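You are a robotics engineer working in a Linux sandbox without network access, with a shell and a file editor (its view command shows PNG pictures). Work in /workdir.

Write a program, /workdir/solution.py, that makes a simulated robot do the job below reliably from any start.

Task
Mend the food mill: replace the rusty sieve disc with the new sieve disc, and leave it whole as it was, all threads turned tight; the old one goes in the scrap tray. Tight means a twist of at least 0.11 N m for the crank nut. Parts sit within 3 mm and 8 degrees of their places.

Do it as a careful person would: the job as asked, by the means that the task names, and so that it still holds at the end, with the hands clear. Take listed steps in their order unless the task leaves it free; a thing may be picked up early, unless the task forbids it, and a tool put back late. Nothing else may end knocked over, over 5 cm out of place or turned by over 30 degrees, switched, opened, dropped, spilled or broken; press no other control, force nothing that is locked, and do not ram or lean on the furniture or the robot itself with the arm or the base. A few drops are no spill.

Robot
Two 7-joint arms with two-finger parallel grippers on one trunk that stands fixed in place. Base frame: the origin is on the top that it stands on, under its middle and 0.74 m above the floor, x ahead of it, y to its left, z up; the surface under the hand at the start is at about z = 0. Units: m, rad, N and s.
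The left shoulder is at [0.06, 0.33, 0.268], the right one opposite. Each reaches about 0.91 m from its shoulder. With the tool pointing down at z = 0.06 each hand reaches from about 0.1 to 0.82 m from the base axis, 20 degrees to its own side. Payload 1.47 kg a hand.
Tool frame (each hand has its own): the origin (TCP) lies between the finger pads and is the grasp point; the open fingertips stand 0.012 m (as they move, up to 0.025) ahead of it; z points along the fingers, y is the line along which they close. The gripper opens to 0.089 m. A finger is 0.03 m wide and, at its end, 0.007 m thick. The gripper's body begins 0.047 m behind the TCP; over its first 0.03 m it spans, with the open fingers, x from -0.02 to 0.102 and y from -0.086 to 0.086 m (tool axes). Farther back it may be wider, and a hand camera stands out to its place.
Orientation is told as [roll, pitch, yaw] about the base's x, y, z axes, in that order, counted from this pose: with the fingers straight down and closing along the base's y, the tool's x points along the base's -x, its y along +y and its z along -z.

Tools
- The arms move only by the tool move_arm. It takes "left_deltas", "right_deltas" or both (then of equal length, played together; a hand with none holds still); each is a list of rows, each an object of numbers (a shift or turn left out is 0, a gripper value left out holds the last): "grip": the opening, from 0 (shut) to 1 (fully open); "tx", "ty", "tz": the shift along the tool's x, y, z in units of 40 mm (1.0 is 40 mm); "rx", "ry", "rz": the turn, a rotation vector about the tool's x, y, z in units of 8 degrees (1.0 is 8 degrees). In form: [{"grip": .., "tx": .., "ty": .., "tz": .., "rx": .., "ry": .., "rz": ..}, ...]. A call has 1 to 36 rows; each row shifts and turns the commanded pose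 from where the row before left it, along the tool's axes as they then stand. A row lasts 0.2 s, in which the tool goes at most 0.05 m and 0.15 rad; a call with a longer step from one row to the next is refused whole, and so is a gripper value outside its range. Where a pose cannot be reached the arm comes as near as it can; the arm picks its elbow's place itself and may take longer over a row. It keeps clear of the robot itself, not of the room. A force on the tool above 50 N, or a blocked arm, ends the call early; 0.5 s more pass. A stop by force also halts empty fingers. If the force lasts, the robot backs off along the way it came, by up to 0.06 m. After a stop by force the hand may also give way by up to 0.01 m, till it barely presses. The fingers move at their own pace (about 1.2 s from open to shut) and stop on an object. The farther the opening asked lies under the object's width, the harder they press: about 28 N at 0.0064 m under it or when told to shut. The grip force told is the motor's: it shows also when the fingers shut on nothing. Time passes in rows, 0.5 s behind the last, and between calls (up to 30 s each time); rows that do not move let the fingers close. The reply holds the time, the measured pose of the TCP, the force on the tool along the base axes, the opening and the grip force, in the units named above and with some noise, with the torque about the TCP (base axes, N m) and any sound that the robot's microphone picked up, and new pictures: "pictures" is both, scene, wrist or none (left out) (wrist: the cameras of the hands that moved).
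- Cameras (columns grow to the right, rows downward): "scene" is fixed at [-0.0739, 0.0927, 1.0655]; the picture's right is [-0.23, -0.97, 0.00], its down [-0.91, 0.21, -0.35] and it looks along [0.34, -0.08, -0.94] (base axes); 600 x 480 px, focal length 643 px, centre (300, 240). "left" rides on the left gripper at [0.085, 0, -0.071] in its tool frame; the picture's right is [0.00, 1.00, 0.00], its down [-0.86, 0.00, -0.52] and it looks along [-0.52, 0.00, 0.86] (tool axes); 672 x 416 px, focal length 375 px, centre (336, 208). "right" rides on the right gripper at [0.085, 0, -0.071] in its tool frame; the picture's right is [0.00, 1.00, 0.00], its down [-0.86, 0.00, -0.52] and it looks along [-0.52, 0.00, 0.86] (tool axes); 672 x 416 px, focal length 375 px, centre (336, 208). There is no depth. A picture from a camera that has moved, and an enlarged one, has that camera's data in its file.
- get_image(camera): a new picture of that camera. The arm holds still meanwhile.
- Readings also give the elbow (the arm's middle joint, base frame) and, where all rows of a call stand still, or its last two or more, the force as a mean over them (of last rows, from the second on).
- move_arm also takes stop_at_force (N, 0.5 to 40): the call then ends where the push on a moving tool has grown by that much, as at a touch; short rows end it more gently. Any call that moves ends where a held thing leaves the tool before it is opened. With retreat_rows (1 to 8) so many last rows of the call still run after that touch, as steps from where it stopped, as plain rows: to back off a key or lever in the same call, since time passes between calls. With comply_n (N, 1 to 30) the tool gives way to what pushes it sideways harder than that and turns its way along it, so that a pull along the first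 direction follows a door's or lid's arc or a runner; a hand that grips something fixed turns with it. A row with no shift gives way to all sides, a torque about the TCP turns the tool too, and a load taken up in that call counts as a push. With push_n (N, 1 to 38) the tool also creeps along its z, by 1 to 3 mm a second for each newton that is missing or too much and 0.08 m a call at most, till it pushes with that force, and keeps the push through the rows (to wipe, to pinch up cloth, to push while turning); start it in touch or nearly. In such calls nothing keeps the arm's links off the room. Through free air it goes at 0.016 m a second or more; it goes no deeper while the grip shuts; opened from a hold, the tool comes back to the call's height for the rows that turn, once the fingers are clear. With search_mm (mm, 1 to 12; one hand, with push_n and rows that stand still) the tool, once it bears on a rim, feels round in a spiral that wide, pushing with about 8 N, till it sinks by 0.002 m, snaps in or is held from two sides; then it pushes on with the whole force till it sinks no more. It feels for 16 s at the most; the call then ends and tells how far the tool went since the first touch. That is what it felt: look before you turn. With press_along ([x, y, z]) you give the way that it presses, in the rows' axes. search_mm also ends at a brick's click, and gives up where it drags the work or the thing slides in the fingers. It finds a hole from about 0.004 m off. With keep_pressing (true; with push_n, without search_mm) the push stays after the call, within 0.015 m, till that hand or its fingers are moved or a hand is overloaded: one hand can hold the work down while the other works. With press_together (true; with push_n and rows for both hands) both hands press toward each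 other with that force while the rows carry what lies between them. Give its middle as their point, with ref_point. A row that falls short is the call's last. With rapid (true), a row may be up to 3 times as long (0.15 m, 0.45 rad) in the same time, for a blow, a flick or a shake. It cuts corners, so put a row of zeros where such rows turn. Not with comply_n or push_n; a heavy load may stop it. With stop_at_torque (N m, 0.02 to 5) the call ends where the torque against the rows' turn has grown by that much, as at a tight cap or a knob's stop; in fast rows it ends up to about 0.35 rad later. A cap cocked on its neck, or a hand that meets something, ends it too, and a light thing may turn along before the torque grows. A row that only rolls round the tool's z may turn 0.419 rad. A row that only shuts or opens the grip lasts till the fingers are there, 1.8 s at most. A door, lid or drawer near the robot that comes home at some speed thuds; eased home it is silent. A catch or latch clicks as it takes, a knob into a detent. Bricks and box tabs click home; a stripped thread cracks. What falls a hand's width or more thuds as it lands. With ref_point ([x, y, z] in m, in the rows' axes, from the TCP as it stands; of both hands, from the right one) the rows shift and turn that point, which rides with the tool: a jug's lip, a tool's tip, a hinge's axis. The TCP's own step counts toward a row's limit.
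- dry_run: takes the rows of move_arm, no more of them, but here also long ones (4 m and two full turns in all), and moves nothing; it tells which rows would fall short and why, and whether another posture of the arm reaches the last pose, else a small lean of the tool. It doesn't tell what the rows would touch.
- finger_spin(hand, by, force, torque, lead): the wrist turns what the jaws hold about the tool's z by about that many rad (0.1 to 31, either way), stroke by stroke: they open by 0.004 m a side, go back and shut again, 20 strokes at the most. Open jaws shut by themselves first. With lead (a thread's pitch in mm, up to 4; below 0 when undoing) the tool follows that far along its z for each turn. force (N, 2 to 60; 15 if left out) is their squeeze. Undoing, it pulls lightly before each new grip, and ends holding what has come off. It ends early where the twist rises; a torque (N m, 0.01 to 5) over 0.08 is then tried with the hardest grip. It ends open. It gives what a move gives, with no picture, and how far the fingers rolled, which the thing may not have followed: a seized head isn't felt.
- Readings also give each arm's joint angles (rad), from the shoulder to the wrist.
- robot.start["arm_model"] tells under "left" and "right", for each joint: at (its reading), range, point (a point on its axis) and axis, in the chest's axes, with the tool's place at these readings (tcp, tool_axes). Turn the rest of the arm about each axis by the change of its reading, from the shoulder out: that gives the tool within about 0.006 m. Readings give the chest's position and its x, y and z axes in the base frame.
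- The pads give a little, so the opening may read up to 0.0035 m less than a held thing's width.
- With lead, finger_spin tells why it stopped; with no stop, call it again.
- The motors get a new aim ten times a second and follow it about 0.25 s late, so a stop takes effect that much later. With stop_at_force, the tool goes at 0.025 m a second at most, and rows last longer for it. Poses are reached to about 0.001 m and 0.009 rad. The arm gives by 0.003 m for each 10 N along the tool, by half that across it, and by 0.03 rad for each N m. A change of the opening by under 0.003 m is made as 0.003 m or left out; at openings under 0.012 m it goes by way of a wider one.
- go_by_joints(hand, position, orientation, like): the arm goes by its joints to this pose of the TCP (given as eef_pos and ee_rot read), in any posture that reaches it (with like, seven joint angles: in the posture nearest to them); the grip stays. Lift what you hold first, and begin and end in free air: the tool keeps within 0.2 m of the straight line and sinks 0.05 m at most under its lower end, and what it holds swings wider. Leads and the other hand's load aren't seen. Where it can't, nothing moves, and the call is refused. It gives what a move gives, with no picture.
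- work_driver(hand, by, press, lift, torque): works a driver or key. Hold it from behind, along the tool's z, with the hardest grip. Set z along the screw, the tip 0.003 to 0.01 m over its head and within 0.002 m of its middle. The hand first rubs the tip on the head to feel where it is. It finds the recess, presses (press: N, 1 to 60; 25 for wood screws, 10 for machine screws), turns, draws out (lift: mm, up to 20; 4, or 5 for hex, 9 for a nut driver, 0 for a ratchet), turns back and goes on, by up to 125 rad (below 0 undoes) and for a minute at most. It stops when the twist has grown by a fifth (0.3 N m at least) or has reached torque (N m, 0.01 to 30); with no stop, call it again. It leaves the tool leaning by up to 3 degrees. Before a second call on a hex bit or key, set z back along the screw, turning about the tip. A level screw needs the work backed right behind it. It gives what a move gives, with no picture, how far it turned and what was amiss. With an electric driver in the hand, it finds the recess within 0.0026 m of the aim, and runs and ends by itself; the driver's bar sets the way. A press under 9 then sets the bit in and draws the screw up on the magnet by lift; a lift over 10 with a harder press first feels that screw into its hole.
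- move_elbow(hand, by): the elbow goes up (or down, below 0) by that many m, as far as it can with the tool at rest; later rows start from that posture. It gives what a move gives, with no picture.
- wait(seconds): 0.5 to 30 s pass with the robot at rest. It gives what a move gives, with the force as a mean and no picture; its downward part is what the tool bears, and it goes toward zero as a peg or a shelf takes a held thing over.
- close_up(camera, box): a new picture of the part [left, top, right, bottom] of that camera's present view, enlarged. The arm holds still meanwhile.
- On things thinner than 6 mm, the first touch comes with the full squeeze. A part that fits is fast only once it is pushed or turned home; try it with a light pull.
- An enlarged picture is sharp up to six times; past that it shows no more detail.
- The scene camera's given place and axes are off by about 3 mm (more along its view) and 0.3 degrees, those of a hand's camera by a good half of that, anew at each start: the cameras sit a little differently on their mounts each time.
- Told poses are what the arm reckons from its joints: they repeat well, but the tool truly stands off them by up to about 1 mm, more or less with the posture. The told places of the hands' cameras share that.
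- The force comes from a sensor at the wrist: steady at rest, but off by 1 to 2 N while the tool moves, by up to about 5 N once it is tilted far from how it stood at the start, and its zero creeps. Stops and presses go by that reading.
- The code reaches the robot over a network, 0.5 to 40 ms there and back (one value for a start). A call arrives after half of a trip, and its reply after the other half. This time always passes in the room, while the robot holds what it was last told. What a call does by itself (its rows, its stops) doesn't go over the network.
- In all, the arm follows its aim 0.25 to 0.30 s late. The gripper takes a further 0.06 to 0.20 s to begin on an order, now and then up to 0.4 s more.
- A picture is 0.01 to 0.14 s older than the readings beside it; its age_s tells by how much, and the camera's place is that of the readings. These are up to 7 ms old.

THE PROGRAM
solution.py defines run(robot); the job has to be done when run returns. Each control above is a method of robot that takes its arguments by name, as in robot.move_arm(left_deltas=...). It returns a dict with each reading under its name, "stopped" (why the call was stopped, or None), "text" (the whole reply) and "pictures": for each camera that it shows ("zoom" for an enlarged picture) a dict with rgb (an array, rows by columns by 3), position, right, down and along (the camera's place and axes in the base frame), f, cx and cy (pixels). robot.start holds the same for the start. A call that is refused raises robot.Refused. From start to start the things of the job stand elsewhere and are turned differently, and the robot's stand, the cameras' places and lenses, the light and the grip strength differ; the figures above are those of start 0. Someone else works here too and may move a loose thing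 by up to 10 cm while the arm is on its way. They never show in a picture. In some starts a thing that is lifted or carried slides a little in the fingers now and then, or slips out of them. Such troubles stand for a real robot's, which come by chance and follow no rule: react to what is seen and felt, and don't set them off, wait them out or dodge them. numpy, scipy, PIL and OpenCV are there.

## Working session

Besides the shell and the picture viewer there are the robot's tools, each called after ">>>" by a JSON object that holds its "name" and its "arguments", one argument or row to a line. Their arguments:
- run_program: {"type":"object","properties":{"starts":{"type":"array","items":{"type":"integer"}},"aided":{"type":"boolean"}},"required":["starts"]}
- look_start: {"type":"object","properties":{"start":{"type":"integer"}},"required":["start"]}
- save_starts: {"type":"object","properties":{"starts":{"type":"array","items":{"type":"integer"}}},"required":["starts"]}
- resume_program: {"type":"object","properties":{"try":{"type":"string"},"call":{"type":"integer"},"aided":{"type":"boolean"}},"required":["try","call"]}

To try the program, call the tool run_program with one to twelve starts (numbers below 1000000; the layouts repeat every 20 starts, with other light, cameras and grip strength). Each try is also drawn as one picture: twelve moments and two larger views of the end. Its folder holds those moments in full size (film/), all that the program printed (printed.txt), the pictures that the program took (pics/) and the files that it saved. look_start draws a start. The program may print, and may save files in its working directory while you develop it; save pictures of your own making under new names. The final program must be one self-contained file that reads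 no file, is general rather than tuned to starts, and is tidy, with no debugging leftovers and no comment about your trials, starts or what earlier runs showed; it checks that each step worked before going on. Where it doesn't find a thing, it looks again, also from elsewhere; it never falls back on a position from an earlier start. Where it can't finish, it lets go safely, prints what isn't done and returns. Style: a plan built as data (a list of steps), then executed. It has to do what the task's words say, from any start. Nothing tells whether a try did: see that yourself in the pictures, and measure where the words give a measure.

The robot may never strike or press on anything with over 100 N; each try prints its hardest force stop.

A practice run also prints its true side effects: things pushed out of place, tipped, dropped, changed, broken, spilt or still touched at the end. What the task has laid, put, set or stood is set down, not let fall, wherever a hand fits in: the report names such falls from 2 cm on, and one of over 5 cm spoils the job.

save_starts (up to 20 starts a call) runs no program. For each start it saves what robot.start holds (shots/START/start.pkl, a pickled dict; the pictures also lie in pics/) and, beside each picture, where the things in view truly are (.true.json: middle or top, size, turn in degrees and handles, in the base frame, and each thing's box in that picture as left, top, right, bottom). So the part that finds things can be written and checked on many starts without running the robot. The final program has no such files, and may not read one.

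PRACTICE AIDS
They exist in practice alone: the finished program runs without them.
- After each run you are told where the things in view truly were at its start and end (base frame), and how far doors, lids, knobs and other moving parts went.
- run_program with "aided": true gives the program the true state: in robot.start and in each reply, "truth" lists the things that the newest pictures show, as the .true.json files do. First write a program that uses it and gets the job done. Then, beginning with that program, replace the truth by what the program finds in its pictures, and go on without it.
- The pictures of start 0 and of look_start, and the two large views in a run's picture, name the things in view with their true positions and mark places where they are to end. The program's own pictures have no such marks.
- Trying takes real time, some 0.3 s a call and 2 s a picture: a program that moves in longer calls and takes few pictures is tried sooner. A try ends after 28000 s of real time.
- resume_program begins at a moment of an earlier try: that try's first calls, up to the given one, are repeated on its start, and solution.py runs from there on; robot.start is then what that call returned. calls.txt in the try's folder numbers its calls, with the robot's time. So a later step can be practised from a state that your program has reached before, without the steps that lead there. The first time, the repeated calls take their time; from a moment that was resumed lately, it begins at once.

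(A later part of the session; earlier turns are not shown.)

```bash
cd /workdir; ls; wc -l src/*
```

```text
a.png
aided1.py
b.png
build.py
dev.py
devhooks.py
e1.py
e2.py
ed.py
m0.png
m1.png
m2l.pkl
m2left.pkl
m2r.pkl
m2right.pkl
m9r.pkl
mj2.pkl
mj9.pkl
mont.py
mot1.py
old
pics
runs
shots
solution.py
src
start0
t1.py
t2.py
t3.py
t4.py
t5.py
t6.py
t7.py
t8.py
t9.py
x1.py
x2.py
x3.py
x4.py
xdrop.py
   115 src/a_head.py
   102 src/b_shape.py
   195 src/c_things.py
   209 src/d_view.py
   270 src/e_find.py
   309 src/f_hand.py
    62 src/g_table.py
   238 src/h_scene.py
   244 src/i_handling.py
   206 src/j_job.py
    58 src/k_plan.py
  2008 total
```

```bash
cd /workdir; cat src/a_head.py src/b_shape.py src/c_things.py
```

```text
"""Mends the food mill: takes it apart, swaps the sieve disc and builds it up again.

Everything is found in the pictures of the hand cameras, by fitting edge models of the things.
Units are m, rad, N and s; places are in the robot's base frame. A hand's frame has its origin
at the TCP and the base's axes when the fingers point down: z runs from the fingers to the wrist,
y is the line along which they close, and the camera stands out towards -x.
"""
import copy
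from contextlib import suppress
from dataclasses import dataclass, field
from functools import cache, cached_property
from itertools import chain

import cv2
import numpy as np
from scipy.spatial import ConvexHull
from scipy.spatial.transform import Rotation

UP = np.array([0.0, 0.0, 1.0])


class Trouble(Exception):
    """Something did not go as planned; the step may be tried again."""


# ---------------------------------------------------------------- geometry

def wrap(angle, period=2 * np.pi):
    return (angle + period / 2) % period - period / 2


def heading(angle):
    return np.array([np.cos(angle), np.sin(angle), 0.0])


def turned(vector):
    return Rotation.from_rotvec(vector).as_matrix()


def at_height(point, z):
    return np.array([point[0], point[1], z])


def apart(a, b):
    """Distance of two places as seen from above."""
    return float(np.hypot(a[0] - b[0], a[1] - b[1]))


def ring(radius, z, count, x=0.0):
    angles = (np.arange(count) + 0.5) * 2 * np.pi / count
    return np.c_[x + radius * np.cos(angles), radius * np.sin(angles), np.full(count, z)]


def lattice(low, high, step):
    """Points that fill a box, at most step apart."""
    axes = [np.linspace(a, b, int(np.ceil(abs(b - a) / step)) + 1) for a, b in zip(low, high)]
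    return np.stack(np.meshgrid(*axes), -1).reshape(-1, 3)


def spread_out(points, count):
    """The indices of so many of the points, each as far as can be from those before it."""
    chosen, gaps = [], np.full(len(points), np.inf)
    for _ in range(count):
        chosen.append(gaps.argmax())
        gaps = np.minimum(gaps, np.linalg.norm(points - points[chosen[-1]], axis=1))
    return chosen


@dataclass
class Pose:
    p: np.ndarray = field(default_factory=lambda: np.zeros(3))
    R: np.ndarray = field(default_factory=lambda: np.eye(3))

    @staticmethod
    def at(point, yaw=0.0, pitch=0.0):
        return Pose(np.array(point, float), turned(yaw * UP) @ turned([0, pitch, 0]))

    def __matmul__(self, other):
        return Pose(self.p + self.R @ other.p, self.R @ other.R)

    def inverse(self):
        return Pose(-self.R.T @ self.p, self.R.T)

    def apply(self, points):
        return np.asarray(points) @ self.R.T + self.p

    def raised(self, by):
        return Pose(self.p + by * UP, self.R)

    def backed(self, by):
        """Shifted along its own z."""
        return Pose(self.p + by * self.R[:, 2], self.R)

    def nudged(self, step, pivot):
        """Shifted by step[:3] and turned by step[3:] (outer axes) about a point of its own."""
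        R = turned(step[3:]) @ self.R
        return Pose(self.apply(pivot) + step[:3] - R @ pivot, R)

    def angle_to(self, other):
        return float(np.arccos(np.clip((np.trace(self.R.T @ other.R) - 1) / 2, -1, 1)))

    @property
    def yaw(self):
        return float(np.arctan2(self.R[1, 0] - self.R[0, 1], self.R[0, 0] + self.R[1, 1]))

    @property
    def lean(self):
        """The turn that is left without the yaw, as a rotation vector."""
        return Rotation.from_matrix(turned(-self.yaw * UP) @ self.R).as_rotvec()

    @property
    def tilt(self):
        return float(np.arccos(np.clip(self.R[2, 2], -1, 1)))


# ---------------------------------------------------------------- shapes

class Shape:
    """The edges of a thing, in its own frame, and the solids that may hide edges."""

    def __init__(self, middle=(0, 0, 0)):
        self.middle = np.array(middle, float)
        self.points, self.tangents = np.zeros((0, 3)), np.zeros((0, 3))
        self.tubes, self.solids = [], []

    @cached_property
    def underside(self):
        """The further edges that show from below."""
        return Shape()

    def edge(self, points, tangents):
        self.points = np.vstack([self.points, points])
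        self.tangents = np.vstack([self.tangents, tangents])

    def circle(self, radius, z, count, x=0.0):
        self.edge(ring(radius, z, count, x), np.cross(UP, ring(1.0, 0.0, count)))

    def line(self, a, b, count):
        a, b = np.array(a, float), np.array(b, float)
        self.edge(a + np.linspace(0.12, 0.88, count)[:, None] * (b - a),
                  np.tile((b - a) / np.linalg.norm(b - a), (count, 1)))

    def square(self, half, z, count):
        corners = ring(half * np.sqrt(2), z, 4)
        for k in range(4):
            self.line(corners[k - 1], corners[k], count)

    def tube(self, radius, a, b, count):
        """A round rod from a to b, of which the outline is seen."""
        self.tubes.append((radius, np.array(a, float), np.array(b, float), count))

    def cylinder(self, radius, z0, z1, x=0.0):
        self.solids.append(lambda p: (np.hypot(p[..., 0] - x, p[..., 1]) < radius) & (p[..., 2] > z0) & (p[..., 2] < z1))

    def box(self, low, high, frame=Pose()):
        def inside(p):
            p = frame.inverse().apply(p)
            return np.all((p > low) & (p < high), axis=-1)
        self.solids.append(inside)

    def outline(self, pose, eye):
        """Edge points and their tangents in the thing's own frame, as seen from eye."""
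        eye = pose.inverse().apply(eye)
        sides = [self, self.underside] if eye[2] < 0 else [self]
        points, tangents = [side.points for side in sides], [side.tangents for side in sides]
        for radius, a, b, count in self.tubes:
            axis = (b - a) / np.linalg.norm(b - a)
            out = (eye - a) - axis * ((eye - a) @ axis)
            distance = np.linalg.norm(out)
            if distance < 2 * radius:
                continue
            out, c = out / distance, radius / distance
            for side in (-1, 1):
                offset = radius * (c * out + side * np.sqrt(1 - c * c) * np.cross(axis, out))
                points.append(a + offset + np.linspace(0.08, 0.92, count)[:, None] * (b - a))
                tangents.append(np.tile(axis, (count, 1)))
        return np.vstack(points), np.vstack(tangents)

    def hides(self, pose, points, eye):
        """Which of the points this thing, standing at pose, hides from the eye."""
        back = pose.inverse()
        points, eye = back.apply(points), back.apply(eye)
        rays = eye - points
        rays /= np.linalg.norm(rays, axis=1, keepdims=True)
        steps = np.r_[np.arange(0.0012, 0.02, 0.0008), np.arange(0.02, 0.17, 0.0025)]
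        probes = points[:, None] + steps[None, :, None] * rays[:, None]
        hidden = np.zeros(len(points), bool)
        for inside in self.solids:
            hidden |= inside(probes).any(axis=1)
        return hidden

    @cached_property
    def filling(self):
        """Points inside the thing, 3 mm apart and in no order."""
        edges = np.vstack([self.points, self.underside.points])
        grid = lattice(edges.min(axis=0) - 0.003, edges.max(axis=0) + 0.003, 0.0015)
        grid = grid[np.any([inside(grid) for inside in self.solids], axis=0)]
        return np.random.default_rng(0).permutation(grid[np.unique(np.floor(grid / 0.003), axis=0, return_index=True)[1]])

    @cached_property
    def cloud(self):
        return np.vstack([self.points, self.underside.points, self.filling])

    @cached_property
    def aspects(self):
        """Directions all round, each with 48 of the edge points (from the middle) and tangents that show from there."""
        heights, angles = np.linspace(-0.995, 0.995, 160), 2.4 * np.arange(160)
        directions = np.c_[np.sqrt(1 - heights ** 2)[:, None] * np.c_[np.cos(angles), np.sin(angles)], heights]
        edges = []
        for eye in self.middle + 0.3 * directions:
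            points, tangents = self.outline(Pose(), eye)
            shown = np.flatnonzero(~self.hides(Pose(), points, eye))
            shown = shown[spread_out(np.cross(points[shown], (eye - self.middle)), 48)]
            edges.append(np.vstack([points[shown] - self.middle, tangents[shown]]))
        return directions.astype(np.float32), np.array(edges, np.float32)


# ---------------------------------------------------------------- the things of the job
# Each has its origin on its axis, level with its underside. The mill's handle points along its -x.

RIM_Z, RIM_RADIUS, POST_TOP, PITCH = 0.0922, 0.0919, 0.119, 0.00125
MILL_FEET = [0.099 * heading(angle) + 0.008 * UP for angle in np.radians([90, 210, 330])]
TRAY_FLOOR = 0.004
PADS = np.array([0, 0, -0.019])     # where the pads meet a part, in the hand's frame


def wall_radius(z):
    return np.interp(z, (0.032, RIM_Z), (0.061, 0.0877))


def rim_shape():
    shape = Shape((0, 0, RIM_Z))
    shape.solids.append(lambda p: (np.abs(np.hypot(p[..., 0], p[..., 1]) - wall_radius(p[..., 2]) - 0.002) < 0.002)
                        & (np.abs(p[..., 2] - 0.06) < 0.031))
    shape.circle(RIM_RADIUS, RIM_Z, 110)
    shape.circle(0.0867, RIM_Z, 110)
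    shape.cylinder(0.004, 0.03, POST_TOP)
    return shape


def handle_shape():
    shape = Shape((0, 0, RIM_Z))
    shape.tube(0.011, (-0.115, 0, 0.0815), (-0.198, 0, 0.0815), 16)
    for y in (-0.01, 0.01):
        shape.line((-0.093, y, 0.0833), (-0.111, y, 0.0833), 4)
    return shape


def mill_cloud():
    """Points all over the top of the empty mill: its bowl, the bar across its bottom, its post and its handle."""
    bowl = [ring(radius, np.interp(radius, (0.061, 0.0877), (0.032, RIM_Z)), 300) for radius in np.arange(0.054, 0.092, 0.0015)]
    feet = [foot + lattice((-0.008, -0.008, 0), (0.008, 0.008, 0), 0.002) for foot in MILL_FEET]
    return np.vstack(bowl + feet + [lattice((-0.054, -0.006, 0.032), (0.054, 0.006, 0.032), 0.002),
                             lattice((-0.005, -0.005, POST_TOP), (0.005, 0.005, POST_TOP), 0.002),
                             lattice((-0.205, -0.01, RIM_Z), (-0.092, 0.01, RIM_Z), 0.002)])


def tray_shape():
    shape = Shape((0, 0, 0.02))
    shape.square(0.0798, 0.02, 24)
    shape.square(0.0772, 0.02, 16)
    shape.underside.square(0.0798, 0.0, 4)
    shape.box((-0.078, -0.078, 0.0), (0.078, 0.078, TRAY_FLOOR))
    return shape


def disc_shape():
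    shape = Shape((0, 0, 0.008))
    shape.circle(0.0589, 0.0035, 90)
    shape.circle(0.011, 0.0035, 16)
    shape.circle(0.011, 0.02, 24)
    shape.circle(0.0045, 0.02, 12)
    shape.tube(0.011, (0, 0, 0.0035), (0, 0, 0.02), 4)
    shape.underside.circle(0.0589, 0.0, 90)
    shape.underside.circle(0.0045, 0.0, 12)
    shape.cylinder(0.0585, 0.0003, 0.0031)
    shape.cylinder(0.0106, 0.0003, 0.0197)
    return shape


def paddle_shape():
    shape = Shape((0, 0, 0.03))
    shape.circle(0.015, 0.018, 20)
    shape.circle(0.015, 0.0257, 30)
    shape.tube(0.015, (0, 0, 0.018), (0, 0, 0.0257), 3)
    shape.tube(0.011, (0, 0, 0.0257), (0, 0, 0.0578), 10)
    shape.circle(0.011, 0.0578, 24)
    shape.square(0.0075, 0.0578, 5)
    shape.square(0.0075, 0.068, 9)
    shape.circle(0.0045, 0.068, 12)
    for corner in ring(0.0075 * np.sqrt(2), 0.0578, 4):
        shape.line(corner, at_height(corner, 0.068), 3)
    shape.cylinder(0.0146, 0.018, 0.0254)
    shape.cylinder(0.0106, 0.025, 0.0575)
    shape.box((-0.0072, -0.0072, 0.057), (0.0072, 0.0072, 0.0677))
    for k in range(3):
        blade = Pose.at((0, 0, 0.0136), k * 2 * np.pi / 3) @ Pose(R=turned([0.76, 0, 0]))
        corners = blade.apply([(0.014, -0.009, 0), (0.0507, -0.0167, 0), (0.0507, 0.0154, 0), (0.014, 0.0145, 0)])
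        for a, b, count in zip(corners, corners[1:], (9, 6, 9)):
            shape.line(a, b, count)
        shape.box((0.014, -0.008, -0.0006), (0.049, 0.013, 0.0006), blade)
    return shape


def crank_shape():
    shape = Shape((0.03, 0, 0.01))
    shape.circle(0.0163, 0.0014, 30)
    shape.circle(0.0164, 0.014, 44)
    shape.tube(0.0164, (0, 0, 0.0014), (0, 0, 0.014), 4)
    shape.square(0.0081, 0.014, 8)
    shape.underside.square(0.0081, 0.0, 8)
    for y in (-0.008, 0.008):
        shape.line((0.012, y, 0.004), (0.068, y, 0.004), 14)
        shape.underside.line((0.012, y, 0.0), (0.073, y, 0.0), 14)
    shape.underside.line((0.0735, -0.008, 0.0), (0.0735, 0.008, 0.0), 5)
    shape.tube(0.0126, (0.0656, 0, 0.02), (0.0656, 0, 0.03), 4)
    shape.circle(0.0108, 0.0325, 14, x=0.0656)
    shape.cylinder(0.0159, 0.0017, 0.0137)
    shape.cylinder(0.0118, 0.016, 0.0305, x=0.0656)
    shape.cylinder(0.0065, 0.0003, 0.017, x=0.0656)
    shape.box((0, -0.0077, 0.0003), (0.073, 0.0077, 0.0037))
    return shape


def nut_shape():
    shape = Shape((0, 0, 0.0085))
    shape.circle(0.0143, 0.017, 40)
    shape.circle(0.0143, 0.0036, 24)
    shape.circle(0.0043, 0.016, 12)
    shape.tube(0.0146, (0, 0, 0.0036), (0, 0, 0.017), 5)
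    shape.circle(0.012, 0.0, 24)
    shape.underside.circle(0.0043, 0.0, 12)
    shape.cylinder(0.0135, 0.004, 0.0157)
    shape.cylinder(0.0115, 0.0004, 0.004)
    return shape


@dataclass
class Hold:
    """A way to hold a part."""
    pose: Pose              # the part's, in the hand's frame
    width: float            # between the fingers
    cost: float


def grips_round(centre, width, count=42):
    """Grips, as (centre, line of closing, width), from all sides across an upright cylinder."""
    return [(np.array(centre), heading(angle), width) for angle in np.linspace(0.5 * np.pi, 2.5 * np.pi, count, endpoint=False)]


def grips_on_faces(centres, width):
    return [(np.array(centre), side * UP, width) for centre in centres for side in (-1, 1)]


def holds_by(grips, swings, shifts, cost=0.0):
    """The holds that come of swinging a part about the line of closing and shifting it between the pads."""
    holds, easiest_up = [], turned([0, -0.28, 0]) @ UP      # the hand can lean farther with its camera upward
    for centre, closing, width in grips:
        back = heading(0) if closing[2] else UP
        for swing in swings:
            R = turned([0, swing, 0]) @ np.array([np.cross(closing, back), closing, back])
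            beyond_righting = max(0.0, np.arccos(np.clip(R[:, 2] @ easiest_up, -1, 1)) - 0.8)
            holds += [Hold(Pose(PADS + shift - R @ centre, R), width,
                           cost + 0.5 * Pose(R=R).tilt + 1.5 * beyond_righting + 15 * np.linalg.norm(shift)) for shift in shifts]
    return holds


@dataclass(eq=False)
class Thing:
    name: str
    shape: Shape
    radius: float           # round the shape's middle
    fill: float             # the share of that circle that it covers
    colour: str
    patch: np.ndarray       # points on it that have that colour
    least: float            # the quality from which on a fit counts
    period: float = 0.0     # the turn after which it looks the same; 0 if it is round
    grips: list = ()        # those that it is fitted with
    other_grips: list = ()
    seat_z: float = 0.0     # its underside's height in the mill
    entry_z: float = POST_TOP   # that height where it begins to slide on
    play: float = 0.0012    # how far it may be off there

    @cached_property
    def true_holds(self):
        return holds_by(self.grips, (0, -0.17, 0.17), [np.zeros(3)])

    @cached_property
    def all_holds(self):
        swings, shifts = np.radians(np.arange(0, 360, 12)), [np.array([x, 0, z]) for x in (0, -0.008, 0.008) for z in (0, -0.003, 0.006)]
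        return holds_by(self.grips[::2] if len(self.grips) > 2 else self.grips, swings, shifts) + holds_by(self.other_grips, swings, shifts, 0.3)

    def is_held_true(self, pose):
        """Whether it can be fitted with this pose in the hand's frame."""
        return pose.tilt < 0.3 and bool(np.all(np.abs(pose.apply(self.grips[0][0]) - PADS) < (0.012, 0.004, 0.012)))


RIM, HANDLE, MILL_CLOUD = rim_shape(), handle_shape(), mill_cloud()
TRAY = Thing('scrap tray', tray_shape(), 0.11, 0.65, 'yellow', tray_shape().points[::2] * [0.99, 0.99, 1], 0.5, np.pi / 2)
OLD_DISC, NEW_DISC = (Thing(name, disc_shape(), 0.06, 0.9, colour, ring(0.045, 0.0035, 40), least, 0.0,
                            grips_round((0, 0, 0.013), 0.0215), grips_on_faces(ring(0.048, 0.0018, 24), 0.003), seat_z=0.032)
                      for name, colour, least in (('rusty sieve disc', 'rust', 0.38), ('new sieve disc', 'grey', 0.5)))
PADDLE = Thing('paddle', paddle_shape(), 0.055, 0.25, 'any', ring(0.006, 0.068, 8), 0.42, 2 * np.pi,
               grips_round((0, 0, 0.045), 0.0218), seat_z=0.036, entry_z=POST_TOP - 0.018)
CRANK = Thing('crank', crank_shape(), 0.05, 0.25, 'red', ring(0.005, 0.03, 8, x=0.0656), 0.52, 2 * np.pi,
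              grips_round((0, 0, 0.009), 0.0329, 2), grips_round((0, 0, 0.009), 0.0329, 18) + grips_round((0.0656, 0, 0.025), 0.0252, 18),
              seat_z=0.094, entry_z=0.104, play=0.0006)
NUT = Thing('crank nut', nut_shape(), 0.017, 0.8, 'black', ring(0.01, 0.017, 12), 0.4, 0.0,
            grips_round((0, 0, 0.0085), 0.0287), grips_on_faces([(0, 0, 0.0085)], 0.017), seat_z=0.1087)
STACK = (NEW_DISC, PADDLE, CRANK, NUT)
```

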